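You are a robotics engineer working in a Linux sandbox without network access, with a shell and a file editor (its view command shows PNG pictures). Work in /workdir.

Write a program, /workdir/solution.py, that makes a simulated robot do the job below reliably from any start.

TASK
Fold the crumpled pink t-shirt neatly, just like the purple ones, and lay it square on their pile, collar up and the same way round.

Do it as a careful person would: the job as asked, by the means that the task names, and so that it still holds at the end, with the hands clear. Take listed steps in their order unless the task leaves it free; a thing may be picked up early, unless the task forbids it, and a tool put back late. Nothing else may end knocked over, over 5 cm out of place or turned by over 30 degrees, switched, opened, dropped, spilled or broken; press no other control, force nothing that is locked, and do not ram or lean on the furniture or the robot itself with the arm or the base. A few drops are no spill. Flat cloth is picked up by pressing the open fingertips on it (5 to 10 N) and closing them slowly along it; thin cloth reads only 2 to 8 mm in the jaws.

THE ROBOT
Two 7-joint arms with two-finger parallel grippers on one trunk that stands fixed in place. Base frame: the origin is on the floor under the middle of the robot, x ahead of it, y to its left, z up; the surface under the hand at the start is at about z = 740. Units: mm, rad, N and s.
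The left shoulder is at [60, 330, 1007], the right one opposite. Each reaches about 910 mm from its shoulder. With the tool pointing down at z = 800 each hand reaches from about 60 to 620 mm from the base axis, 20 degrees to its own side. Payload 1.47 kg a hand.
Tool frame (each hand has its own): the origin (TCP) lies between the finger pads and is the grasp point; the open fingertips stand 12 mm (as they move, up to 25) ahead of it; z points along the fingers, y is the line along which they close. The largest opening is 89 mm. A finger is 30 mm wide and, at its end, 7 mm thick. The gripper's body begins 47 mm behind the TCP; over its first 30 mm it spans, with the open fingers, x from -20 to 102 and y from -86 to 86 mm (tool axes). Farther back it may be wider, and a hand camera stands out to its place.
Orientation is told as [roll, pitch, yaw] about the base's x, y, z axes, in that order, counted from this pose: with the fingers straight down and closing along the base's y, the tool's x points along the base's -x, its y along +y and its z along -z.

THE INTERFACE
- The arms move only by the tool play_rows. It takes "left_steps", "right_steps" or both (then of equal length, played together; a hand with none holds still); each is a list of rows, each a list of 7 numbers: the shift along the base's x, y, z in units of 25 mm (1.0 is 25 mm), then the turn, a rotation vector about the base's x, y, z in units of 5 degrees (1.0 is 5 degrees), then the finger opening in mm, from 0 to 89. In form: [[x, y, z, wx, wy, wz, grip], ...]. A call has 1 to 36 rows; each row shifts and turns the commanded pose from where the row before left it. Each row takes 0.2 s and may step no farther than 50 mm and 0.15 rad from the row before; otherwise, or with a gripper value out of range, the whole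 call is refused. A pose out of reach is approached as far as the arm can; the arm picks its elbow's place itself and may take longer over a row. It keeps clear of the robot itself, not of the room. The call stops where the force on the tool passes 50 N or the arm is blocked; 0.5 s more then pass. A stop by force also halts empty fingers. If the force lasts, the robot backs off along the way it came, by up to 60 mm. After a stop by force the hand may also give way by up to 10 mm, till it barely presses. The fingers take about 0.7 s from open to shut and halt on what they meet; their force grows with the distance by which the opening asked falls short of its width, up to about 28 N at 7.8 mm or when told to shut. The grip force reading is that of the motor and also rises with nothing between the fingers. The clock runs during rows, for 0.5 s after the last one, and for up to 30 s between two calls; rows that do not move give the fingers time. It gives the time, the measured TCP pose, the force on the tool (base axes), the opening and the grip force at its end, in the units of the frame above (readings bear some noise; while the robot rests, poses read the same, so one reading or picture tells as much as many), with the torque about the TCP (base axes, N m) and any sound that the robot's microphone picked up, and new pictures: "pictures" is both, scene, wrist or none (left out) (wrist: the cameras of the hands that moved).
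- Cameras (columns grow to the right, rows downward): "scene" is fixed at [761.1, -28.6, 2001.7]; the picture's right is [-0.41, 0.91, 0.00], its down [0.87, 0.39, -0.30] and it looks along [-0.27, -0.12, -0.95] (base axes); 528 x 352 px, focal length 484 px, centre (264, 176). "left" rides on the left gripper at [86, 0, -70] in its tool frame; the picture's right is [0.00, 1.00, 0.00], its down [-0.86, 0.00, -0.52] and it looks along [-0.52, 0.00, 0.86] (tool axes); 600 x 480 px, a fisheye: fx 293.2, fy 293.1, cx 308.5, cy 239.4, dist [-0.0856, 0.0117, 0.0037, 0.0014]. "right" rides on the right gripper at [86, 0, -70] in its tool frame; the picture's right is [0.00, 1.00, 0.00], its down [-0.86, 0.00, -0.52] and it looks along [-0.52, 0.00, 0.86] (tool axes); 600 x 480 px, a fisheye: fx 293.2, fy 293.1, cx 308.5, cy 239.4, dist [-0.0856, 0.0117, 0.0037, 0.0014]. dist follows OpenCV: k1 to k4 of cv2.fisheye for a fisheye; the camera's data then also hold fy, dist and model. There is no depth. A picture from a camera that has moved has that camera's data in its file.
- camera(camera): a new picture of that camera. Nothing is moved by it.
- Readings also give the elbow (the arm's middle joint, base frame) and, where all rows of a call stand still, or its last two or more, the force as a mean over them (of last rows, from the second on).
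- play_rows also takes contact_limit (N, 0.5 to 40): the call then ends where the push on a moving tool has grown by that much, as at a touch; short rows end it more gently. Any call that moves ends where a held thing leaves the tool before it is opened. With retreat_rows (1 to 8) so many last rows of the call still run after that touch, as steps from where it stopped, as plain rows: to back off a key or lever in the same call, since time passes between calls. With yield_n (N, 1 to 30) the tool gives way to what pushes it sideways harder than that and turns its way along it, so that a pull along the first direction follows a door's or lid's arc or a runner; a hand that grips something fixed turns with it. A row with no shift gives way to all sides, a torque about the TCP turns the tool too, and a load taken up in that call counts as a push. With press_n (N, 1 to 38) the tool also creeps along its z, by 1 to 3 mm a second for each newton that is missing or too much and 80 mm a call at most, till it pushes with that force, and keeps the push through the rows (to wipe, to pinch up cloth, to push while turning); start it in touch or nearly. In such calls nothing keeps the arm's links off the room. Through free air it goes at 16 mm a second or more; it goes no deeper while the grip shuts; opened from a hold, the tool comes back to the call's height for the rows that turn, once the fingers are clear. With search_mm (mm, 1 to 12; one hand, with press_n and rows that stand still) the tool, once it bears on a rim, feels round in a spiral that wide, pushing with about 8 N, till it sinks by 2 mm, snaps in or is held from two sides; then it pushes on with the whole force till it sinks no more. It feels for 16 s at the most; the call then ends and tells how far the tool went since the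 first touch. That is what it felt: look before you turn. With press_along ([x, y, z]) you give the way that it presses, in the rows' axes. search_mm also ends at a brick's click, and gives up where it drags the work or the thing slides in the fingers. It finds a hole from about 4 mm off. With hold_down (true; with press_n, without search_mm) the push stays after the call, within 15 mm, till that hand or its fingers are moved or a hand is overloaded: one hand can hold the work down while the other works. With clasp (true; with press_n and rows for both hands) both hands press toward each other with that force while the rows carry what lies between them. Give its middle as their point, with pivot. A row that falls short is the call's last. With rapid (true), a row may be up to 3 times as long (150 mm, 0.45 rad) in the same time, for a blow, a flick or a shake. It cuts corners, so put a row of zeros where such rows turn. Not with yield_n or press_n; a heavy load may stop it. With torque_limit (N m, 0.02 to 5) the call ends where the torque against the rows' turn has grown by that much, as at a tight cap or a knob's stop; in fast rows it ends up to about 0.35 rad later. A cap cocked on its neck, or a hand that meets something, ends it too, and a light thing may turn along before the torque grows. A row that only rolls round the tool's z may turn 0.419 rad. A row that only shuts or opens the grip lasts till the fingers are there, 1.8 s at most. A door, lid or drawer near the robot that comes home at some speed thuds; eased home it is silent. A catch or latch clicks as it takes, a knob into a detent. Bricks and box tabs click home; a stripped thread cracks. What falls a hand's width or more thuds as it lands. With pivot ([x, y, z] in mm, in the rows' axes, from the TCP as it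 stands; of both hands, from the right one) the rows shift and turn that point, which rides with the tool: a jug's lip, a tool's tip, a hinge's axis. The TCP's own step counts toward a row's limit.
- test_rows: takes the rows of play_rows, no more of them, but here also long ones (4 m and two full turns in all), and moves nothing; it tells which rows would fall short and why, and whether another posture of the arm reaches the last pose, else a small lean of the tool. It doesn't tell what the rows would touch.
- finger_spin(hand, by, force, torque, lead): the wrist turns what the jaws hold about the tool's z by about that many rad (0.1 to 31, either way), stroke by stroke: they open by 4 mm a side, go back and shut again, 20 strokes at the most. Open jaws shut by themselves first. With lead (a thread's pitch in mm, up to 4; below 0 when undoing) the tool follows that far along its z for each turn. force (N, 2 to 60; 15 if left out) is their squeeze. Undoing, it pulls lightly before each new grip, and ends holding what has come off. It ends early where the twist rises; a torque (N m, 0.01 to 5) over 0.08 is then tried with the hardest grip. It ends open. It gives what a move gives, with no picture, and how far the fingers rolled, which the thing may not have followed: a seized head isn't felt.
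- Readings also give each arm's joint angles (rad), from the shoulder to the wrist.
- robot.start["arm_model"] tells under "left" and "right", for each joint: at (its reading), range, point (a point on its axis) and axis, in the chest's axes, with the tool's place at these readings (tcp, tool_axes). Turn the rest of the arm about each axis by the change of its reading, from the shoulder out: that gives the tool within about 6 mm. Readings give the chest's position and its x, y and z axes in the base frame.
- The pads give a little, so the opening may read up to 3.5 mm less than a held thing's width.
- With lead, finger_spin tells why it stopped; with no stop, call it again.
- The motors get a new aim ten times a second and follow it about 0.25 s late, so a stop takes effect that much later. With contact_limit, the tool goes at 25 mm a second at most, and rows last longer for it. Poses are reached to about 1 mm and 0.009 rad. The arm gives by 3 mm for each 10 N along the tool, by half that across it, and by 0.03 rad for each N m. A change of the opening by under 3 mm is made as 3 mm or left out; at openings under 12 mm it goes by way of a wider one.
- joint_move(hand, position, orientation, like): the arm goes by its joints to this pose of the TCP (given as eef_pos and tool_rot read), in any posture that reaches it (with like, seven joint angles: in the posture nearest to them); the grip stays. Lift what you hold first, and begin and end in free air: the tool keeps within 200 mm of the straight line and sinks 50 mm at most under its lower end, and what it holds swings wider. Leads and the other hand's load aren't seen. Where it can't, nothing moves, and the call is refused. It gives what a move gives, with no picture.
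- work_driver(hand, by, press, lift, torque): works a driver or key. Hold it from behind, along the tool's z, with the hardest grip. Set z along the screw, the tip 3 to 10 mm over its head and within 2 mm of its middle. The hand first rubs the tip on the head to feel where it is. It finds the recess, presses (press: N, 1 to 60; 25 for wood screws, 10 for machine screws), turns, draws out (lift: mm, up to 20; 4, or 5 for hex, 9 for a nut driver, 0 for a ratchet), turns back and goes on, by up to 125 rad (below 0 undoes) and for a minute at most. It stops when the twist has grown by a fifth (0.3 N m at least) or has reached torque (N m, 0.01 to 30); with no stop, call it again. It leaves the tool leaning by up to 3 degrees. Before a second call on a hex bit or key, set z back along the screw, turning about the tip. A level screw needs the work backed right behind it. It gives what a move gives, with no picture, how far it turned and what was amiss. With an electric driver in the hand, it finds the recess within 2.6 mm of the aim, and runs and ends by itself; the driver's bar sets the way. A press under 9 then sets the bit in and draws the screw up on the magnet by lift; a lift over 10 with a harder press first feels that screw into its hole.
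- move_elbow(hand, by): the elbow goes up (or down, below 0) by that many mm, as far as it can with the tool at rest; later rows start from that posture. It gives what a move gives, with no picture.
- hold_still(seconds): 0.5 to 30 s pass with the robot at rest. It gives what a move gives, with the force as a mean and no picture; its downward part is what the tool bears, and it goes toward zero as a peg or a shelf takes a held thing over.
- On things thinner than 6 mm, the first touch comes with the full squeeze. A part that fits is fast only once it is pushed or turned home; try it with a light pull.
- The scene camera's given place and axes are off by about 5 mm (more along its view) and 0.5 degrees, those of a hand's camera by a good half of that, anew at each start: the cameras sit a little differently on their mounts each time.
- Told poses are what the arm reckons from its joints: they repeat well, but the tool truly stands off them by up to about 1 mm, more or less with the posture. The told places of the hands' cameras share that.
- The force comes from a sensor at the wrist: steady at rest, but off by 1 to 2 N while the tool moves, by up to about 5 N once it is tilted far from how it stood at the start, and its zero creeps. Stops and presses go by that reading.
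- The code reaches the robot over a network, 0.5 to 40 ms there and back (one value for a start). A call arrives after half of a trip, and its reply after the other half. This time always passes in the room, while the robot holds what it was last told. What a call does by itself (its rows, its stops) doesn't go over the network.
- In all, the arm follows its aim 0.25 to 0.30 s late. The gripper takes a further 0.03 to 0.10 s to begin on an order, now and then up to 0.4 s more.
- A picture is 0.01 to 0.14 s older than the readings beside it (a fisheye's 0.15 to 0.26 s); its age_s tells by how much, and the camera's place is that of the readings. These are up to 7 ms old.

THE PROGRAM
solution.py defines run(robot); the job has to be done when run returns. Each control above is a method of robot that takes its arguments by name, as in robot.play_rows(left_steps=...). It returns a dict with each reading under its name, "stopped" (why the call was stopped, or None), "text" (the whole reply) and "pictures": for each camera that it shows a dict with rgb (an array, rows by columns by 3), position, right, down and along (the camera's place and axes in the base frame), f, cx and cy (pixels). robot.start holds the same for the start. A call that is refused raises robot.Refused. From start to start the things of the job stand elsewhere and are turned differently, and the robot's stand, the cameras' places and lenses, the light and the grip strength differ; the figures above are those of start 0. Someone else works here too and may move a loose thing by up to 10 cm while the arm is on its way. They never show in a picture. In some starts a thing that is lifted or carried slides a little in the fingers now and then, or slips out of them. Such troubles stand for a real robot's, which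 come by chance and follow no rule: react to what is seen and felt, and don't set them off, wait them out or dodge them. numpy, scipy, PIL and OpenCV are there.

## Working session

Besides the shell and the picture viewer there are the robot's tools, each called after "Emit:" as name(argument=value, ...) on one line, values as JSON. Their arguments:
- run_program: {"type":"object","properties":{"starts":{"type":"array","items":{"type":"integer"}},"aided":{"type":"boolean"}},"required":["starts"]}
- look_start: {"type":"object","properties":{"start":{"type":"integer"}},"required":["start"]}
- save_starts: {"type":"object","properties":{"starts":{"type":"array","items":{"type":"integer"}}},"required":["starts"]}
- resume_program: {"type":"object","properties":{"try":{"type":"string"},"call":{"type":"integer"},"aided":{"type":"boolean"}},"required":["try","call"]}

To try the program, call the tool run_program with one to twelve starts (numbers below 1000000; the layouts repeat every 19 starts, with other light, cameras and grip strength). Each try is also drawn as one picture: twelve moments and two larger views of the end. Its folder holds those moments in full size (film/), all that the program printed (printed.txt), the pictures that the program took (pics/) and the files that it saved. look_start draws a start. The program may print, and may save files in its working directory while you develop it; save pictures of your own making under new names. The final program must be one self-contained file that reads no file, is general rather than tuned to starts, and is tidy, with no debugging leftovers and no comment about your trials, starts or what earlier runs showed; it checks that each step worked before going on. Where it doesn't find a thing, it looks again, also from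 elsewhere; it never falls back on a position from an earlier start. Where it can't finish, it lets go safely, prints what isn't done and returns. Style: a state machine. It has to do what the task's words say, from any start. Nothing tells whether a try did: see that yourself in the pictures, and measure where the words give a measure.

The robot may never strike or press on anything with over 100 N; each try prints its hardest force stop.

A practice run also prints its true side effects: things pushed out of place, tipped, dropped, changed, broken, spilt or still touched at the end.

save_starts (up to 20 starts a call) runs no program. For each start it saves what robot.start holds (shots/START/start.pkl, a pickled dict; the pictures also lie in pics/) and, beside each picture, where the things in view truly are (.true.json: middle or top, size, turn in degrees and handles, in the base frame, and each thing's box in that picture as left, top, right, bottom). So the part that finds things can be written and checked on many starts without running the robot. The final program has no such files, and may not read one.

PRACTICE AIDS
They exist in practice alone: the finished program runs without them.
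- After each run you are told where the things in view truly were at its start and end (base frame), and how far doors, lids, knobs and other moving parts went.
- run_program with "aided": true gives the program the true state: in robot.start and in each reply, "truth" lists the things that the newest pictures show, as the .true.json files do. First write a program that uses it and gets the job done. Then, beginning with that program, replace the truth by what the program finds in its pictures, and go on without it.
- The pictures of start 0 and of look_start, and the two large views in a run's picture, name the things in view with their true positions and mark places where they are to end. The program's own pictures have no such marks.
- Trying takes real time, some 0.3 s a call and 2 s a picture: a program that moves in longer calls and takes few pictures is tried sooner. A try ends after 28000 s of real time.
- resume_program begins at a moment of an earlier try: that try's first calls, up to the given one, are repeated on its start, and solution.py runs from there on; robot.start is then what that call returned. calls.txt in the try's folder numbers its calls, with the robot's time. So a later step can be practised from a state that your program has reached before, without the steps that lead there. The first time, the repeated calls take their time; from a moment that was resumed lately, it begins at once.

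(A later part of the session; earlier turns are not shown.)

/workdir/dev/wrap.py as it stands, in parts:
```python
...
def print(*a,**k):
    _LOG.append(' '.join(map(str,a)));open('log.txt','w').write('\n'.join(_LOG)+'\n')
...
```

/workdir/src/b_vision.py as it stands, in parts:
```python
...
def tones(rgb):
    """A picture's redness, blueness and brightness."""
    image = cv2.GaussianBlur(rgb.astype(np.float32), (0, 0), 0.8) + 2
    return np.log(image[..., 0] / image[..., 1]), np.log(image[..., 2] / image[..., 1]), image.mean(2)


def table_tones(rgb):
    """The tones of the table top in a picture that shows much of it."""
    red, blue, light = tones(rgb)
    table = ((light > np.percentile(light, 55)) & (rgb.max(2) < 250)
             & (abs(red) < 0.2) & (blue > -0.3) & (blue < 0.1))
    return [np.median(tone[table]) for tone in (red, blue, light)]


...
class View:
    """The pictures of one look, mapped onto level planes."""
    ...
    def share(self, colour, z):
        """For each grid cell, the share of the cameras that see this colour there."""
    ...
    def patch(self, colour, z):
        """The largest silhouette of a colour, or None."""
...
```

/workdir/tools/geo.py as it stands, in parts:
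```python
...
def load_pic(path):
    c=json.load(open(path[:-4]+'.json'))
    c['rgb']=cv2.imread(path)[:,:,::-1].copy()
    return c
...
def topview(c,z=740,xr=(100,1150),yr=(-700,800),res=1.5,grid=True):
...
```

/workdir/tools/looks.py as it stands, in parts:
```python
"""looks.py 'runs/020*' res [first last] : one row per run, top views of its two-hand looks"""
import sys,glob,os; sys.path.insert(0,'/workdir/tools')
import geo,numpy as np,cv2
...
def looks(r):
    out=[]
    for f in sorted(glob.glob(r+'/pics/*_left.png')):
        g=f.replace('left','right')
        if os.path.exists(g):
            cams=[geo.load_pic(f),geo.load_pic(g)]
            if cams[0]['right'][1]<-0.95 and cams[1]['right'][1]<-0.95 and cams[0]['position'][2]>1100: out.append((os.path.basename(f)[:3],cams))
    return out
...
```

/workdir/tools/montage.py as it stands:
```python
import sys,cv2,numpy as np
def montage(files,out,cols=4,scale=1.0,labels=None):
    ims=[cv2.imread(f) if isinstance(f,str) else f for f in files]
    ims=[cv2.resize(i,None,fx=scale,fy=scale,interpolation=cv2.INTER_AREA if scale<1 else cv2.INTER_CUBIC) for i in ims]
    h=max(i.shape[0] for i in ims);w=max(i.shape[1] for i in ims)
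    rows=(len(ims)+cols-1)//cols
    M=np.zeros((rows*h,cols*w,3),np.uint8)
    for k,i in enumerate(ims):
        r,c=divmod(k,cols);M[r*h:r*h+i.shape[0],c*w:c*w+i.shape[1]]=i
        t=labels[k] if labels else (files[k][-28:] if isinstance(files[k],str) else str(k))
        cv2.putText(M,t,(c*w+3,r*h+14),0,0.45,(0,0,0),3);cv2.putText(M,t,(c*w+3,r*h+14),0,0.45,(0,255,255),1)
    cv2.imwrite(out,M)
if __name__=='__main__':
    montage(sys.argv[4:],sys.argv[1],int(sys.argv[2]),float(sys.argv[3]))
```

View /workdir/view/m.png

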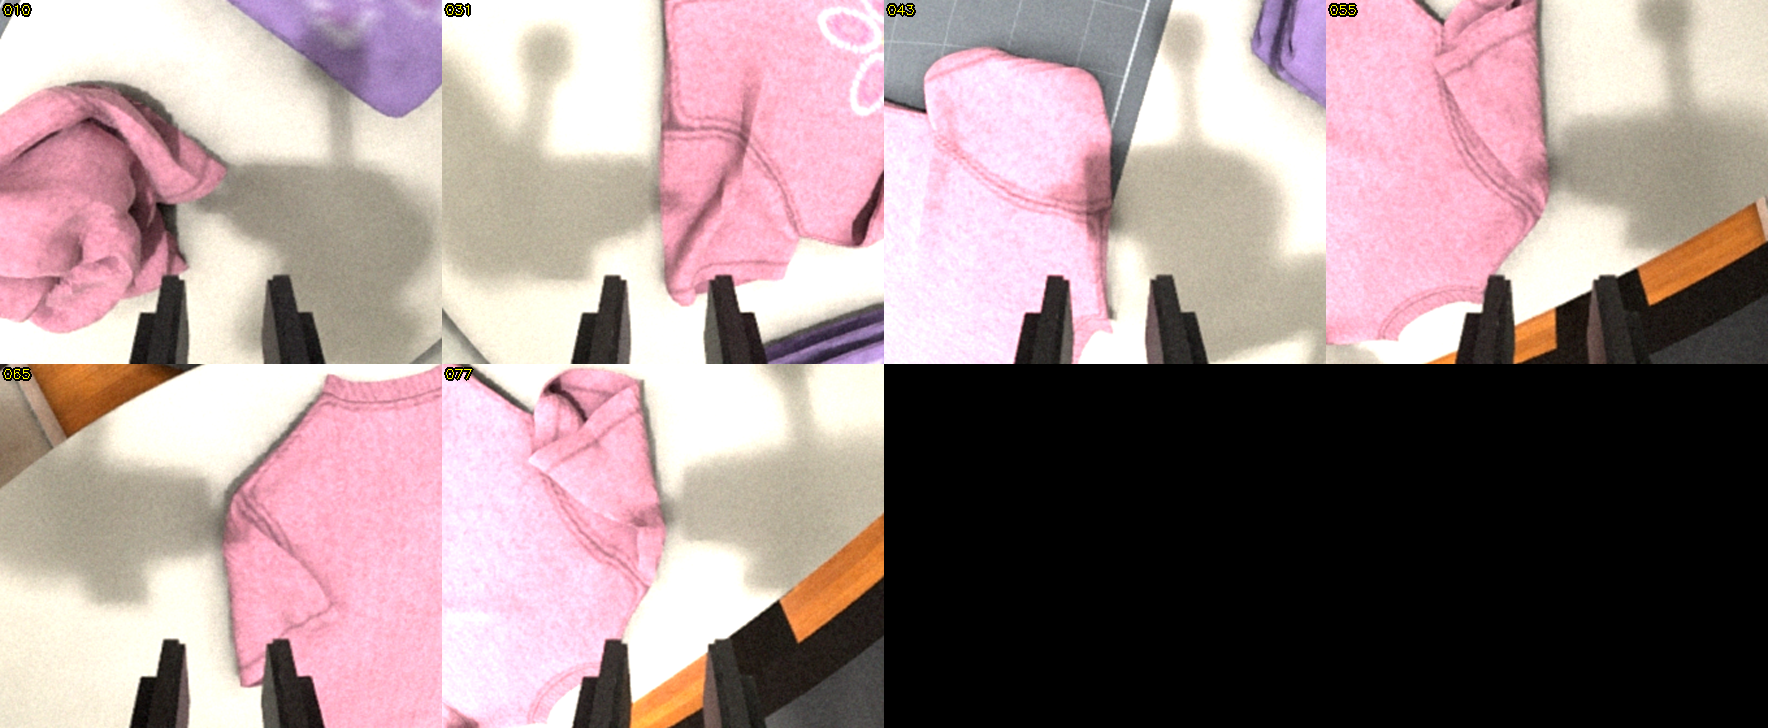

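```bash
cd /workdir; for s in 0 16; do echo "-- $s"; grep -B7 -m1 "slipped" runs/021_start$s/log.txt | grep -v "^    [TP]" | sed 's/ e\[[^]]*\] q\[[^]]*\]//g' | cut -c1-300; done; for s in 2 10 16 6; do echo "-- $s"; grep -B7 -m2 "caught no" runs/021_start$s/log.txt | grep -v "^    [P]" | sed 's/ e\[[^]]*\] q\[[^]]*\]//g' | cut -c1-260; done; python - <<'E'
import json,glob
for s in range(19):
    for f in sorted(glob.glob(f'/workdir/shots/{s}/pics/*scene.true.json')):
        T=json.load(open(f));T=T if isinstance(T,list) else T.get('things',T)
        P=[t['centre'] for t in T if 'purple' in t['name']]
        print(s,[[round(v) for v in p] for p in P][:1],[[round(v) for v in t['centre']] for t in T if 'pink' in t['name']])
E
```

```text
-- 0
   border [368.  54.] out -129 along 2.2 shift [-1.3 -1.8]
   border [698.   8.] out -75 along 3.0 shift [ 1.2 -2.8]
#41 t=107.4 n=3 dt=2.0 real=7  L[370,57,772,141,0,0] F[-0.4,0.1,0.0] w26.0 R[699,10,774,195,7,2] F[-0.8,0.2,0.0] w26.0
#42 t=109.5 n=4 dt=2.1 real=21  L[370,57,767,141,0,0] F[0.0,1.1,6.0] w2.4 R[699,11,768,195,7,2] F[-1.4,0.7,5.1] w1.6
== hang_and_lay [376.  50.] 0 90 367.0  35
#43 t=114.7 n=19 dt=5.2 real=54  L[559,217,1133,25,0,0] F[-0.4,-0.6,-0.1] w2.4 R[560,-116,1131,149,0,0] F[-0.5,0.8,-0.3] w0.8
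Trouble: the cloth slipped from the fingers
-- 16
   border [ 546. -222.] out -114 along 9.0 shift [-3.2 -8.4]
#43 t=105.2 n=3 dt=1.3 real=4  L[387,-43,773,111,0,0] F[0.2,-0.2,0.7] w26.4 R[545,-226,773,156,0,0] F[0.2,0.4,0.3] w25.7
#44 t=107.3 n=4 dt=2.1 real=21  L[387,-43,767,111,0,0] F[0.0,1.2,7.6] w2.3 R[546,-225,767,156,0,0] F[-0.2,0.8,5.7] w1.3
== hang_and_lay [303.   0.] 0 90 394.0  35
#45 t=110.9 n=15 dt=3.6 real=38  L[560,121,1161,32,0,0] F[0.0,-0.4,-0.3] w2.3 R[558,-122,1160,147,0,0] F[-0.2,0.4,-0.4] w1.3
#46 t=112.0 n=3 dt=1.1 real=13  L[559,127,1160,32,0,0] F[0.0,-1.0,-0.4] w2.3 R[559,-127,1160,147,0,0] F[-0.2,1.1,-0.2] w1.3
#47 t=113.8 n=6 dt=1.8 real=22  L[683,127,1164,32,18,-6] F[0.1,-0.5,-0.3] w2.3 R[682,-128,1165,147,18,6] F[-0.2,0.6,-0.4] w0.7
Trouble: the cloth slipped from the fingers
-- 2
#31 t=79.6 n=8 dt=2.3 real=24 PIC L[678,122,897,136,0,0] F[0.0,0.2,0.2] w25.5
    T [[513, -41, 776], [518, -290, 747], [534, 42, 746], [479, 64, 741]] neck [657.0, 98.0, 757.0] open 0.49 top 795.0 corners [[491, -290, 747], [539, -289, 754], [686, 118, 742], [462, 111, 748]]
   border [678. 122.] out 46 along 4.2 shift [ 8.7 -2.6]
#32 t=81.6 n=3 dt=2.0 real=16  L[683,114,773,136,0,0] F[0.1,-0.1,0.0] w25.5
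#33 t=83.5 n=4 dt=1.9 real=19  L[684,113,766,136,0,0] F[-0.4,-0.1,5.4] w0.0
Trouble: the pinch caught no cloth
-- 10
#13 t=36.4 n=7 dt=2.0 real=28 PIC L[549,169,896,143,0,0] F[0.1,0.0,-0.2] w25.7
    T [[498, -17, 750], [542, 169, 751], [569, 111, 741], [521, -269, 741]] neck [600.0, -39.0, 742.0] open 0.41 top 792.0 corners [[507, -274, 742], [537, -291, 748], [606, 110, 745], [527, 172, 757]]
   border [550. 168.] out 53 along 2.8 shift [-2.8  5.6]
#14 t=37.7 n=3 dt=1.3 real=16  L[543,168,773,143,0,0] F[-0.2,0.4,0.4] w25.7
#15 t=39.4 n=4 dt=1.7 real=23  L[544,167,768,143,0,0] F[-0.9,-1.4,5.1] w0.0
Trouble: the pinch caught no cloth
-- 16
#13 t=35.5 n=7 dt=2.0 real=26 PIC L[446,151,897,168,0,0] F[0.2,-0.1,0.6] w26.1
    T [[456, -36, 741], [362, 117, 742], [444, 141, 743], [418, -273, 741]] neck [505.0, -49.0, 746.0] open 0.41 top 799.0 corners [[348, 136, 755], [422, -294, 741], [457, -270, 745], [444, 149, 752]]
   border [446. 150.] out 78 along 1.1 shift [-6.8  2.7]
#14 t=36.7 n=3 dt=1.2 real=18  L[438,146,773,167,0,0] F[0.4,0.5,0.7] w26.1
#15 t=39.1 n=4 dt=2.4 real=38  L[439,145,768,167,0,0] F[-1.3,0.1,6.2] w0.0
Trouble: the pinch caught no cloth
--
#19 t=48.6 n=3 dt=1.2 real=3 PIC R[420,-56,1180,180,20,0] F[0.2,0.1,0.1] w88.8
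    T [[456, -36, 741], [361, 117, 742], [441, 130, 741], [419, -271, 741]] neck [505.0, -47.0, 743.0] open 0.41 top 783.0 corners [[348, 136, 755], [416, -288, 750], [458, -265, 751], [447, 133, 741]]
#20 t=51.1 n=9 dt=2.5 real=4 PIC R[358,131,897,198,0,0] F[-0.2,-0.1,0.5] w25.7
    T [[456, -36, 741], [361, 117, 742], [441, 130, 741], [419, -271, 741]] neck [505.0, -47.0, 743.0] open 0.41 top 783.0 corners [[348, 136, 755], [416, -288, 750], [458, -265, 751], [447, 133, 741]]
   border [358. 132.] out 108 along 6.3 shift [-1.5  6.1]
#21 t=52.5 n=3 dt=1.4 real=7  R[359,131,772,198,0,0] F[0.0,-0.1,1.5] w25.7
#22 t=54.3 n=4 dt=1.8 real=23  R[360,132,770,198,0,0] F[0.6,-0.1,5.1] w0.0
Trouble: the pinch caught no cloth
-- 6
#49 t=131.1 n=20 dt=5.8 real=9 PIC L[372,6,898,280,0,0] F[0.3,0.2,-0.1] w26.4 R[582,-246,897,328,0,0] F[-0.1,0.4,-0.2] w26.0
    T [[549, 8, 762], [660, 224, 744], [361, 93, 750], [599, -271, 746]] neck [435.0, -156.0, 742.0] open 0.76 top 768.0 corners [[459, -207, 745], [671, -232, 744], [685, 210, 749], [362, 103, 749]]
   border [372.   6.] out -170 along 5.8 shift [-5.6 -1.8]
   border [ 582. -246.] out -122 along 9.7 shift [-5.9 -7.7]
#50 t=132.3 n=3 dt=1.2 real=4  L[372,5,772,281,0,0] F[0.0,0.0,0.3] w26.4 R[579,-250,774,328,0,0] F[0.5,0.8,0.1] w26.0
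#51 t=134.2 n=4 dt=1.9 real=13  L[372,4,767,281,0,0] F[1.0,0.9,5.5] w2.4 R[579,-249,770,328,0,0] F[-0.6,1.0,5.9] w0.0
Trouble: the pinch caught no cloth
--
#54 t=147.6 n=22 dt=6.3 real=9 PIC L[369,7,899,281,0,0] F[0.2,0.4,0.2] w25.6 R[585,-237,896,341,0,0] F[-0.3,0.5,-0.1] w25.6
    T [[540, 6, 761], [656, 223, 745], [353, 90, 750], [613, -259, 746]] neck [431.0, -157.0, 742.0] open 0.75 top 767.0 corners [[455, -208, 742], [623, -265, 746], [680, 208, 750], [354, 101, 748]]
   border [370.   8.] out -169 along 6.1 shift [-6.  -1.4]
   border [ 584. -236.] out -108 along 10.9 shift [ -4.  -10.1]
#55 t=148.8 n=3 dt=1.2 real=3  L[369,8,772,281,0,0] F[0.2,0.2,0.1] w25.6 R[582,-241,773,341,0,0] F[-0.7,0.5,0.1] w25.6
#56 t=150.9 n=4 dt=2.1 real=18  L[371,7,767,281,0,0] F[0.1,1.8,8.1] w2.4 R[583,-240,769,341,1,0] F[-1.1,1.2,6.2] w0.0
Trouble: the pinch caught no cloth
0 [] [[659, -185, 772]]
1 [] [[657, -220, 772]]
2 [] [[669, -165, 773]]
3 [[841, -193, 792]] [[554, -276, 772]]
4 [] [[613, -184, 772]]
5 [] [[601, -268, 772]]
6 [] [[611, -100, 772]]
7 [] [[630, -103, 772]]
8 [] [[608, -111, 772]]
9 [] [[639, -161, 772]]
10 [] [[646, -165, 772]]
11 [] [[618, -203, 772]]
12 [] [[649, -162, 772]]
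13 [] [[593, -144, 772]]
14 [] [[671, -324, 772]]
15 [] [[568, -331, 772]]
16 [] [[574, -363, 772]]
17 [] [[683, -121, 772]]
18 [] [[623, -333, 772]]
```

```bash
cd /workdir; for f in e11 e12 e15 e16 e17; do echo "#### $f"; cat dev/$f.py; done; grep -n "def pinch" -A22 dev/base.py; grep -n "def release" -A8 dev/base.py; grep -n "def wp\|def W" -A6 dev/base.py
```

```text
#### e11
def run(robot):
    g=Rig(robot)
    hem,u,v,H,_,N=geom(g)
    for s,far,near in ((1,'left','right'),(-1,'right','left')):
        m=mask(g);p=pts(m);U=(p-hem)@u;V=(p-hem)@v*s
        k=U>200;vt=V[k].max();ut=U[k&(V>vt-14)].mean()
        a=rim(m,hem+u*20+v*s*60,v*s);va=(a-hem)@v*s
        print('side',s,'tip',ut,vt,'hem',va)
        a=a-v*s*5;b=hem+u*ut+v*s*(vt-10)
        yaw=ang(u)%360
        g.go(**{far:[S((680,s*220,1050),yaw,(12,0),24)],near:[S((430,-s*60,1000),yaw,(25,0),24)]})
        pinch3(g,{far:(a,yaw,-u*max(0,need_tilt(far,(*a,770)))),near:(b,yaw,-u*30)},pictures='both')
        ea=va-17;eb=vt-22;vf=92;da=2*(ea-vf)-14;db=2*(eb-vf)-14
        n=np.r_[-v*s,0];Z=np.array([0,0,1.])
        carry(g,{far:[n*da*0.3+Z*da*0.4,n*da*0.85+Z*da*0.8,n*da+Z*da*0.6,n*da+Z*12],
                 near:[n*db*0.22+Z*db*0.3,n*db*0.58+Z*db*0.55,n*db*0.85+Z*db*0.33,n*db+Z*(14 if s>0 else 20)]},pictures='both')
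        release(g,op=20)
        look(g)
#### e12
Z=np.array([0,0,1.])
def run(robot):
    g=Rig(robot)
    hem=np.array([777.,10]);u=np.array([-1.,0]);v=np.array([0,1.]);s=-1;h='right';vf=92
    g.r=robot.start;m=mask(g);p=pts(m);U=(p-hem)@u;V=(p-hem)@v*s
    k=U>200;vt=V[k].max();ut=U[k&(V>vt-14)].mean()
    b=hem+u*ut+v*s*(vt-10);db=2*(vt-22-vf)-14;n=np.r_[-v*s,0]
    g.go(left=[S((490,260,1200),180,(12,0))])
    pinch3(g,{h:(b,180,(0,0))})
    carry(g,{h:[n*db*0.22+Z*db*0.3,n*db*0.58+Z*db*0.55,n*db*0.85+Z*db*0.33,n*db+Z*20]})
    release(g,[h],op=20);look(g);m=mask(g)
    a=rim(m,hem+u*25+v*s*60,v*s);va=(a-hem)@v*s;print('hem',va)
    a=a-v*s*5;da=2*(va-17-vf)-10
    pinch3(g,{h:(a,180,(need_tilt(h,(*a,770))+6,0))})
    carry(g,{h:[n*da*0.3+Z*da*0.4,n*da*0.85+Z*da*0.8,n*da+Z*da*0.6,n*da+Z*12]})
    release(g,[h],op=20);look(g);m=mask(g)
    p=pts(m);top=np.percentile(p[:,0],0.2);k=p[:,0]>700;yl,yr=np.percentile(p[k,1],[99,1]);print('strip',top,yl,yr)
    A={h:rim(m,(700,y),-u)+u*6 for h,y in (('left',yl-26),('right',yr+26))}
    pinch3(g,{'left':(A['left'],270,(7,-18)),'right':(A['right'],90,(7,18))},op=28)
    e=(A['left'][0]+A['right'][0])/2-14;d=2*(e-(top+229))-20;n=np.r_[u,0];print('half',e,d)
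    carry(g,{h:[n*d*0.2+Z*d*0.27,n*d*0.56+Z*d*0.52,n*d*0.85+Z*d*0.28,n*d+Z*30] for h in HANDS},pictures='both')
    release(g,op=24);look(g)
#### e15
def run(robot):
    g=Rig(robot);u=np.array([-1.,0]);m=mask(g)
    p=pts(m);top=p[:,0].min();k=p[:,0]>700;yl,yr=np.percentile(p[k,1],[99,1]);print('strip',top,yl,yr)
    A={h:rim(m,(700,y),-u)+u*8 for h,y in (('left',yl-26),('right',yr+26))}
    pinch3(g,{'left':(A['left'],270,(7,-18)),'right':(A['right'],90,(7,18))},op=28)
    e=(A['left'][0]+A['right'][0])/2-14;d=2*(e+5-(top+229));n=np.r_[u,0];print('half',e,d)
    carry(g,{h:[n*d*0.2+Z*d*0.27,n*d*0.56+Z*d*0.52,n*d*0.85+Z*d*0.28,n*d+Z*24] for h in HANDS})
    release(g,op=24);look(g);m=mask(g)
    h='right';Y=-194
    g.go(right=[S((760,Y,960),180,(45,0),60),S((870,Y,845),180,(45,0),60),S((870,Y,834),180,(45,0),60)])
    g.go(right=[G(60,3),g.rel(h,(-100,-10,0),n=6),S((430,Y-45,834),180,(45,0),n=14)],press_n=4,press_along=[0,0,-1])
    g.go(right=[g.rel(h,(0,0,60))]);look(g);c=pile(g)
    p=pts(m);yl,yr=np.percentile(p[:,1],[98,2]);top=p[:,0].min()
    A={h:rim(m,(450,y),u) for h,y in (('left',yl-27),('right',yr+27))};print(A,top)
    x=top+32
    pinch3(g,{'left':((x,A['left'][1]),270,(0,-15)),'right':((x,A['right'][1]),90,(0,15))},op=50,z=782,pictures='both')
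    D=A['left'][1]-A['right'][1];y=(yl+yr)/2
    def at(x,y,z,t=(15,15)): return {'left':S((x,y+D/2,z),270,(0,-t[0])),'right':S((x,y-D/2,z),90,(0,t[1]))}
    xn=c[0]-114;xf=c[0]+114;T=(25,12)
    W=[at(x+25,y,815),at(x+130,y,920),at(x+165,y,1000),at(x+120,y-30,1045),at(xn+5,c[1],1045,T)]
    g.go(**{h:[w[h] for w in W] for h in HANDS},step=30,still=3,pictures='both')
    W=[at(xn+5,c[1],1005,T),at(xn+40,c[1],965,T),at(xn+120,c[1],890,T),at(xf-52,c[1],848,T)]
    g.go(**{h:[w[h] for w in W] for h in HANDS},step=25,pictures='both')
    release(g,op=36);look(g,x=450,z=1150,y=-120);c=pile(g)
    for t in g.r['truth']: print(t)
#### e16
def run(robot):
    g=Rig(robot);u=np.array([-1.,0]);m=mask(g)
    h='right';Y=-194;kw=dict(press_n=9,press_along=[0,0,-1],pictures='wrist')
    g.go(right=[S((760,Y,960),180,(55,0),70),S((895,Y,845),180,(55,0),70),S((895,Y,828),180,(55,0),70)])
    g.go(right=[G(70,5)],**kw);pile(g)
    g.go(right=[g.rel(h,(-8,0,0),n=2),g.rel(h,(-70,-7,0),n=6)],**kw);pile(g)
    a=g.rel(h,(-120,-12,0),n=8);a[4]=30
    g.go(right=[a],**kw);pile(g)
    a=g.rel(h,(-220,-26,0),n=10);a[4]=15
    g.go(right=[a],**kw);pile(g)
    g.go(right=[g.rel(h,(0,0,60))]);look(g);c=pile(g)
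    if c is None: return
    p=pts(m);yl,yr=np.percentile(p[:,1],[98,2]);top=p[:,0].min()
    A={h:rim(m,(450,y),u) for h,y in (('left',yl-27),('right',yr+27))};print(A,top)
    x=top+36
    pinch3(g,{'left':((x,A['left'][1]),270,(0,-15)),'right':((x,A['right'][1]),90,(0,15))},op=56,z=778,F=9,pictures='both')
    D=A['left'][1]-A['right'][1];y=(yl+yr)/2
    def at(x,y,z,t=(15,15)): return {'left':S((x,y+D/2,z),270,(0,-t[0])),'right':S((x,y-D/2,z),90,(0,t[1]))}
    xn=c[0]-114;xf=c[0]+114;T=(25,12)
    W=[at(x+25,y,815),at(x+130,y,920),at(x+165,y,1000),at(x+120,y-30,1045),at(xn+5,c[1],1045,T)]
    g.go(**{h:[w[h] for w in W] for h in HANDS},step=30,still=3,pictures='both')
    W=[at(xn+5,c[1],1005,T),at(xn+40,c[1],965,T),at(xn+120,c[1],890,T),at(xf-55,c[1],848,T)]
    g.go(**{h:[w[h] for w in W] for h in HANDS},step=25,pictures='both')
    release(g,op=36);look(g,x=450,z=1150,y=-120);c=pile(g)
    for t in g.r['truth']: print(t)
#### e17
def run(robot):
    g=Rig(robot);h='right';c=np.array([526.,-242]);home=np.array([948.,-197])
    x=c[0]-114-45
    g.go(left=[S((450,200,1150),180,(12,0))],right=[S((x+10,c[1],960),180,(20,0),89)])
    g.go(right=[S((x,c[1],800),180,(35,0),89),S((x,c[1],768),180,(35,0),89)],pictures='both');pile(g)
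    print(g.r['right_joint angles'])
    g.go(right=[S((x+40,c[1],768),180,(35,0),89,n=5)],pictures='wrist');pile(g)
    g.go(right=[S((home[0]-114-20,home[1],768),180,(45,0),89,n=18)],pictures='wrist');pile(g)
    g.go(right=[g.rel(h,(-50,0,10)),g.rel(h,(-100,0,200))],pictures='wrist');pile(g)
    g.go(right=[S((700,-197,1100),180,(30,0))],still=2,pictures='both');pile(g)
    for t in g.r['truth']: print(t)
    for rows in ([[0,0,1,0,0,0,89]],[[20,0,1,0,0,0,89]]):
        t=robot.test_rows(right_steps=rows);print(t if isinstance(t,str) else {k:v for k,v in t.items()})
118:def pinch2(g,spec,op=36,F=6,z=772,pictures='none'):
119-    g.go(**{h:[PT(h,(*xy,840),yaw,op),PT(h,(*xy,z),yaw)] for h,(xy,yaw) in spec.items()})
120-    g.go(**{h:[G(op,2),g.rel(h,(0.2,0,0),0,3),g.rel(h,(0.3,0,0),0,1)] for h in spec},press_n=F,pictures=pictures)
121-def look(g,x=620,z=1100):
122-    g.go(left=[P('left',(x,150,z),180,20,89,tdir=0)],right=[P('right',(x,-150,z),180,20,89,tdir=0)],pictures='both',still=2)
123-    return g.r
124-def release(g,hands=HANDS,op=30,d=(0,0,0)):
125-    g.go(**{h:[g.rel(h,(0,0,1),op,2),g.rel(h,(0,0,2),op,1),g.rel(h,np.array(d)+(0,0,110),op,3)] for h in hands})
126-ZS=[765,900,1030,1200,1300]
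127-TILTS=[0,15,30,45,60,75]
128-REACH=np.array([[720,780,830,860,870,871],[710,770,830,870,890,891],[660,740,800,860,890,900],[550,640,720,790,850,880],[430,530,640,720,790,840]],float)-25
129-def need_tilt(h,p):
130-    r=np.linalg.norm(np.asarray(p[:2])-SHOULDER[h][:2])
131-    return float(np.interp(r,[np.interp(p[2],ZS,REACH[:,i]) for i in range(6)],TILTS))
132:def pinch2(g,spec,op=36,F=6,z=772,pictures='none'):
133-    g.go(**{h:[PT(h,(*xy,830),yaw,op),PT(h,(*xy,z),yaw)] for h,(xy,yaw) in spec.items()})
134-    g.go(**{h:[G(op,3),G(0)] for h in spec},press_n=F,pictures=pictures)
135-def release(g,hands=HANDS,op=30,d=(0,0,0)):
136-    g.go(**{h:[g.rel(h,(0,0,4),op,2),g.rel(h,(0,0,7),op,1),g.rel(h,np.array(d)+(0,0,110),op,3)] for h in hands})
137-def relay(g,end,ndir,L,extra=0):
138-    pl,pr=g.pos('left')[:2],g.pos('right')[:2];D=np.linalg.norm(pl-pr)+extra;a0=ang(pl-pr);m0=(pl+pr)/2
139-    n=dirv(ndir);a1=ang(np.array([-n[1],n[0]])*np.sign(n[0]));y0=dict(g.yaw);end=np.array(end,float)
140-    def at(m,z,a,k=1):
141-        return {h:PT(h,(*(m+s*D/2*dirv(a)),z),y0[h]+a-a0,n=k) for h,s in (('left',1),('right',-1))}
142-    top=end+n*(L+30);zt=TABLE+L+45
143-    W=[at(m0,800,a0)]+[at(m0+(top-m0)*u**2,800+(zt-800)*min(1,u*1.3),a0+(a1-a0)*u) for u in (0.25,0.5,0.75,1)]
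144-    g.go(**{h:[w[h] for w in W] for h in HANDS},pictures='both',still=2)
145-    W=[at(top+(end-top)*u,zt+(773-zt)*v,a1) for u,v in ((0.05,0.1),(0.3,0.35),(0.6,0.66),(0.9,0.95),(1,1))]
146-    g.go(**{h:[w[h] for w in W] for h in HANDS},step=40)
147-def fold(g,goals,k=0.75,lean=0,zend=778):
148-    W={h:[] for h in goals}
149-    for h,q in goals.items():
150-        p=g.pos(h);r=np.linalg.norm(q-p[:2])/2;u=unit(q-p[:2])
151-        for t in np.linspace(0,np.pi,10)[1:]:
152-            xy=p[:2]+u*r*(1-np.cos(t));z=p[2]+k*r*np.sin(t)+(zend-p[2])*t/np.pi
153-            W[h].append(PT(h,(*xy,z),g.yaw[h]))
154-    g.go(**W,pictures='wrist')
--
193:def pinch2(g,spec,op=36,F=6,z=772,pictures='none',lean={}):
194-    W={}
195-    for h,(xy,yaw) in spec.items():
196-        a=PT(h,(*xy,840),yaw,op,lean=lean.get(h,(0,0)),level=True);b=PT(h,(*xy,z),yaw,lean=lean.get(h,(0,0)),level=True);b[2]+=zoff(b);W[h]=[a,b]
197-    g.go(**W)
198-    g.go(**{h:[G(op,3),G(0)] for h in spec},press_n=F,press_along=[0,0,-1],pictures=pictures)
199-def look(g,x=490,z=1220,y=-10):
200-    g.go(left=[P('left',(x,y+140,z),180,12,89,tdir=0)],right=[P('right',(x,y-140,z),180,12,89,tdir=0)],pictures='both',still=2)
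201-    return g.r
202-def geom(g):
203-    t=truth(look(g));oc=np.array(t['own_corners'],float)[:,:2];hem=oc[:2].mean(0)
204-    u=unit(np.array(t['neck'][:2])-hem);v=np.array([u[1],-u[0]])
205-    H=oc[:2] if (oc[0]-oc[1])@v>0 else oc[1::-1];S=oc[2:] if (oc[2]-oc[3])@v>0 else oc[:1:-1]
206-    return hem,u,v,H,S,np.array(t['neck'][:2])
207-def fold(g,goals,k=0.75,lean={},zend=778,pictures='none'):
208-    W={h:[] for h in goals}
209-    for h,q in goals.items():
210-        p=g.pos(h);r=np.linalg.norm(q-p[:2])/2;u=unit(q-p[:2]);t0=g.state(h)[4:6]
211-        e=PT(h,(*q,zend),g.yaw[h],lean=lean.get(h,(0,0)));ze=zend+zoff(e)
212-        for t in np.linspace(0,np.pi,10)[1:]:
213-            xy=p[:2]+u*r*(1-np.cos(t));z=p[2]+k*r*np.sin(t)+(ze-p[2])*t/np.pi
214-            s=PT(h,(*xy,z),g.yaw[h]);s[4:6]=t0+(e[4:6]-t0)*t/np.pi
215-            W[h].append(s)
--
228:def pinch3(g,W,op=24,F=6,pictures='none',z=772):
229-    """W: hand -> (xy,yaw,tilt)"""
230-    R={}
231-    for h,(xy,yaw,t) in W.items():
232-        b=S((*xy,z),yaw,t);b[2]+=zoff(b);a=b.copy();a[2]+=70;a[6]=op;R[h]=[a,b]
233-    g.go(**R)
234-    g.go(**{h:[G(op,3),G(0)] for h in W},press_n=F,press_along=[0,0,-1],pictures=pictures)
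235-def carry(g,W,pictures='none',step=35):
236-    """W: hand -> list of (dx,dy,dz) from the present place"""
237-    g.go(**{h:[g.rel(h,d) for d in w] for h,w in W.items()},pictures=pictures,step=step)
238-Z=np.array([0,0,1.])
239-def tip(p,yaw,t,d,g=None,n=1):
240-    s=S(p,yaw,t*dirv(d),g,n);s[:3]-=25*rot_of(s)[:,2];return s
241-def pile(g):
242-    P=[t for t in g.r['truth'] if 'purple' in t['name']]
243-    print('   P',[(t['centre'],t['yaw']) for t in P])
244-    return np.array(P[0]['centre'][:2]) if P else None
124:def release(g,hands=HANDS,op=30,d=(0,0,0)):
125-    g.go(**{h:[g.rel(h,(0,0,1),op,2),g.rel(h,(0,0,2),op,1),g.rel(h,np.array(d)+(0,0,110),op,3)] for h in hands})
126-ZS=[765,900,1030,1200,1300]
127-TILTS=[0,15,30,45,60,75]
128-REACH=np.array([[720,780,830,860,870,871],[710,770,830,870,890,891],[660,740,800,860,890,900],[550,640,720,790,850,880],[430,530,640,720,790,840]],float)-25
129-def need_tilt(h,p):
130-    r=np.linalg.norm(np.asarray(p[:2])-SHOULDER[h][:2])
131-    return float(np.interp(r,[np.interp(p[2],ZS,REACH[:,i]) for i in range(6)],TILTS))
132-def pinch2(g,spec,op=36,F=6,z=772,pictures='none'):
--
135:def release(g,hands=HANDS,op=30,d=(0,0,0)):
136-    g.go(**{h:[g.rel(h,(0,0,4),op,2),g.rel(h,(0,0,7),op,1),g.rel(h,np.array(d)+(0,0,110),op,3)] for h in hands})
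137-def relay(g,end,ndir,L,extra=0):
138-    pl,pr=g.pos('left')[:2],g.pos('right')[:2];D=np.linalg.norm(pl-pr)+extra;a0=ang(pl-pr);m0=(pl+pr)/2
139-    n=dirv(ndir);a1=ang(np.array([-n[1],n[0]])*np.sign(n[0]));y0=dict(g.yaw);end=np.array(end,float)
140-    def at(m,z,a,k=1):
141-        return {h:PT(h,(*(m+s*D/2*dirv(a)),z),y0[h]+a-a0,n=k) for h,s in (('left',1),('right',-1))}
142-    top=end+n*(L+30);zt=TABLE+L+45
143-    W=[at(m0,800,a0)]+[at(m0+(top-m0)*u**2,800+(zt-800)*min(1,u*1.3),a0+(a1-a0)*u) for u in (0.25,0.5,0.75,1)]
```

```bash
cd /workdir; ls runs/018_start2/pics | tail -12; tail -12 runs/018_start2/printed.txt | cut -c1-500; python - <<'E'
import sys;sys.path.insert(0,'tools')
import geo,glob,cv2,numpy as np
from montage import montage
fs=sorted(glob.glob('runs/018_start2/pics/*_right.png'))
ims=[];lab=[]
for f,z in ((fs[0],760),(fs[-1],835),(fs[-1].replace('right','left'),835)):
    c=geo.load_pic(f);im=geo.topview(c,z=z,xr=(290,700),yr=(-400,150),res=0.9);ims.append(cv2.convertScaleAbs(im,alpha=1.5));lab.append(f[-13:])
montage(ims,'view/m.png',3,1,lab)
E
```

```text
119_left.json
119_left.png
119_right.json
119_right.png
119_scene.json
119_scene.png
121_left.json
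121_left.png
121_right.json
121_right.png
121_scene.json
121_scene.png
```

View /workdir/view/m.png

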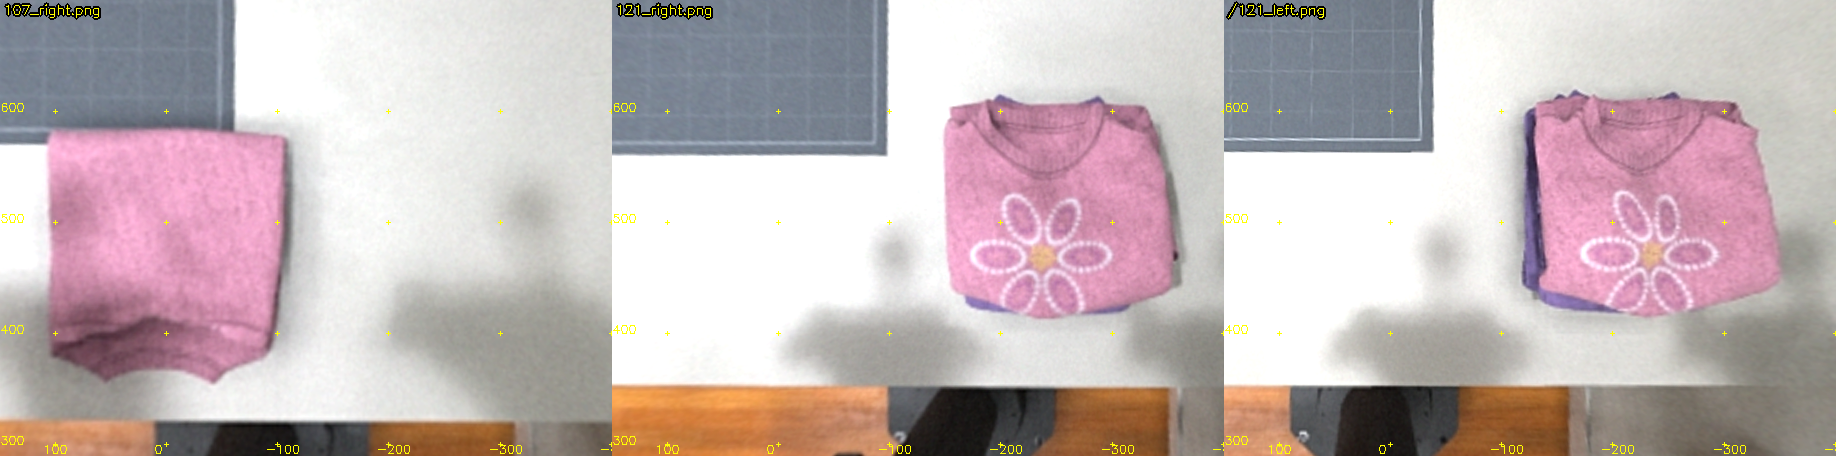

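View /workdir/runs/018_start2/film.png

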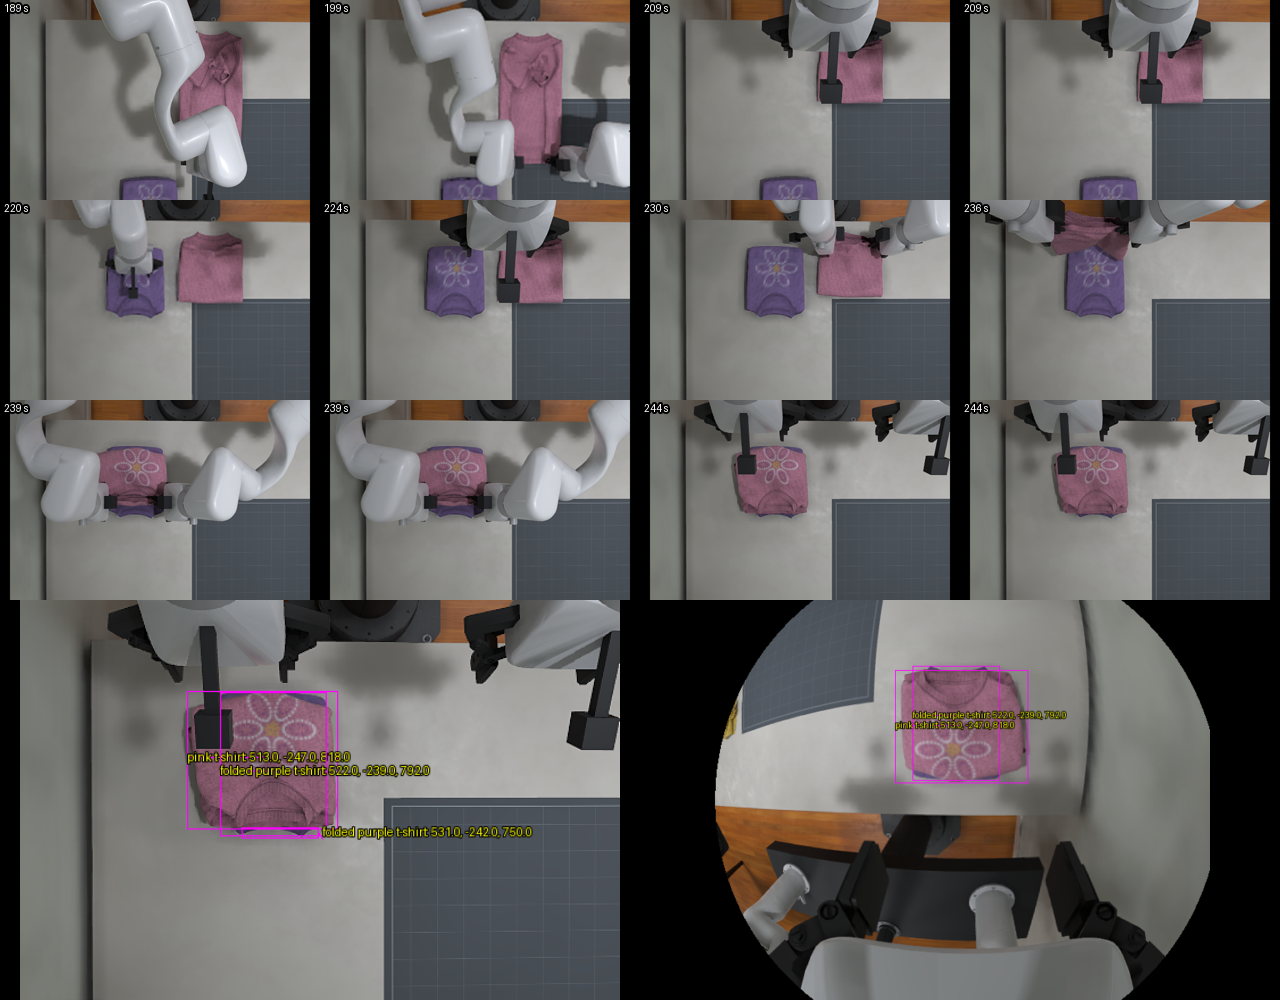

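```bash
cd /workdir; cat > tools/elbow.py <<'E'
import re,sys,glob
for r in sorted(glob.glob(f'/workdir/runs/{sys.argv[1]}_start*'),key=lambda r:int(r.split('start')[1])):
    best=(0,'');bl=(999,'')
    for l in open(r+'/log.txt'):
        m=re.search(r'R(\[[^]]*\]) F\S+ w\S+ e(\[[^]]*\]) q(\S+)',l)
        if m and eval(m[2])[1]<best[0]: best=(eval(m[2])[1],l.split()[0]+m[1]+m[3])
        m=re.search(r'L(\[[^]]*\]) F\S+ w\S+ e(\[[^]]*\]) q(\S+)',l)
        if m and eval(m[2])[1]<bl[0]: bl=(eval(m[2])[1],l.split()[0]+m[1])
    print(r.split('/')[-1],best,bl)
E
python tools/elbow.py 021; cat > tools/off.py <<'E'
"""offline access to the program's vision on saved pictures"""
import sys,glob,os;sys.path.insert(0,'/workdir/tools')
import geo,numpy as np,cv2,types
from looks import looks
from montage import montage
S=types.ModuleType('S');sys.modules['S']=S
exec(''.join(open(f).read() for f in sorted(glob.glob('/workdir/src/*.py'))),S.__dict__)
def views(r):
    L=looks(r);T=[S.table_tones(c['rgb']) for c in L[0][1]]
    return [(n,S.View(c,T)) for n,c in L],T
E
python - <<'E'
import sys;sys.path.insert(0,'/workdir/tools')
from off import *
ims=[];lab=[]
for s,ks in ((0,(2,3,4)),(1,(2,3)),(4,(2,3)),(5,(2,4)),(7,(2,3)),(8,(2,5)),(9,(2,3,5)),(10,(3,5)),(2,(2,4)),(3,(2,))):
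    V,T=views(f'/workdir/runs/021_start{s}')
    for k in ks:
        n,v=V[k]
        for i,(cam,cl) in enumerate(v.cameras):
            red,blue,light=S.tones(cam['rgb']);red=red-T[i][0]
            around=cv2.medianBlur(np.clip(red*300,0,255).astype(np.uint8),21)/300
            lm=cv2.medianBlur(np.clip(light,0,255).astype(np.uint8),21)
            cl['print']=cl['seen']&(red<0.7*around)&(light>1.05*lm)
        p=v.patch('pink',745);w=v.share('print',745)*(p.field<-14)
        im=np.clip(w*255+p.mask*50,0,255).astype(np.uint8)[190:470,170:520];ims.append(cv2.cvtColor(im,8));lab.append(f's{s} {n} {w.sum()*4:.0f}')
montage(ims,'view/m.png',6,0.8,lab)
E
```

```text
021_start0 (-345, '#19[346,-235,1105,180,0,0][0.2,-0.6,0.1,2.2,0.1,1.6,0.3]') (236, '#38[700,30,886,149,3,-2]')
021_start1 (-345, '#46[328,-106,1197,48,0,0][0.5,-0.3,0.2,1.7,0.1,1.8,2.9]') (228, '#43[436,-46,767,98,1,0]')
021_start2 (-338, '#42[515,-290,774,180,0,0][-0.2,0.3,0.2,2.3,-0.1,0.5,0.2]') (237, '#56[442,-25,766,101,0,0]')
021_start3 (-349, '#20[296,-240,1105,180,0,0][0.2,-0.8,0.1,2.3,0.1,1.6,0.3]') (234, '#30[657,-18,889,143,0,0]')
021_start4 (-371, '#18[346,-236,1105,180,0,0][0.3,-0.6,-0.0,2.2,-0.0,1.6,0.3]') (294, '#15[480,160,767,174,0,0]')
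021_start5 (-364, '#45[294,-222,1105,180,0,0][0.2,-0.7,0.1,2.3,0.1,1.6,0.3]') (109, '#57[314,208,897,244,0,0]')
021_start6 (-364, '#45[346,-216,1104,180,0,0][0.3,-0.6,0.0,2.2,0.0,1.5,0.4]') (238, '#28[710,30,773,145,5,-2]')
021_start7 (-355, '#55[379,-125,889,125,0,0][1.0,-0.2,-0.4,2.5,-0.1,0.8,1.6]') (228, '#48[368,228,896,241,0,0]')
021_start8 (-346, '#19[342,-238,1104,180,0,0][0.2,-0.6,0.1,2.2,0.1,1.6,0.2]') (238, '#29[699,29,888,145,2,-1]')
021_start9 (-364, '#19[350,-233,1105,180,0,0][0.3,-0.6,0.0,2.2,0.0,1.6,0.3]') (194, '#47[374,226,897,242,0,0]')
021_start10 (-344, '#50[516,-290,774,180,0,0][-0.2,0.3,0.3,2.3,-0.2,0.6,0.2]') (208, '#38[434,-99,767,114,0,0]')
021_start16 (-355, '#6[504,-310,1180,180,20,0][0.3,-0.4,-0.2,1.9,-0.1,1.3,0.1]') (236, '#44[387,-43,767,111,0,0]')
```

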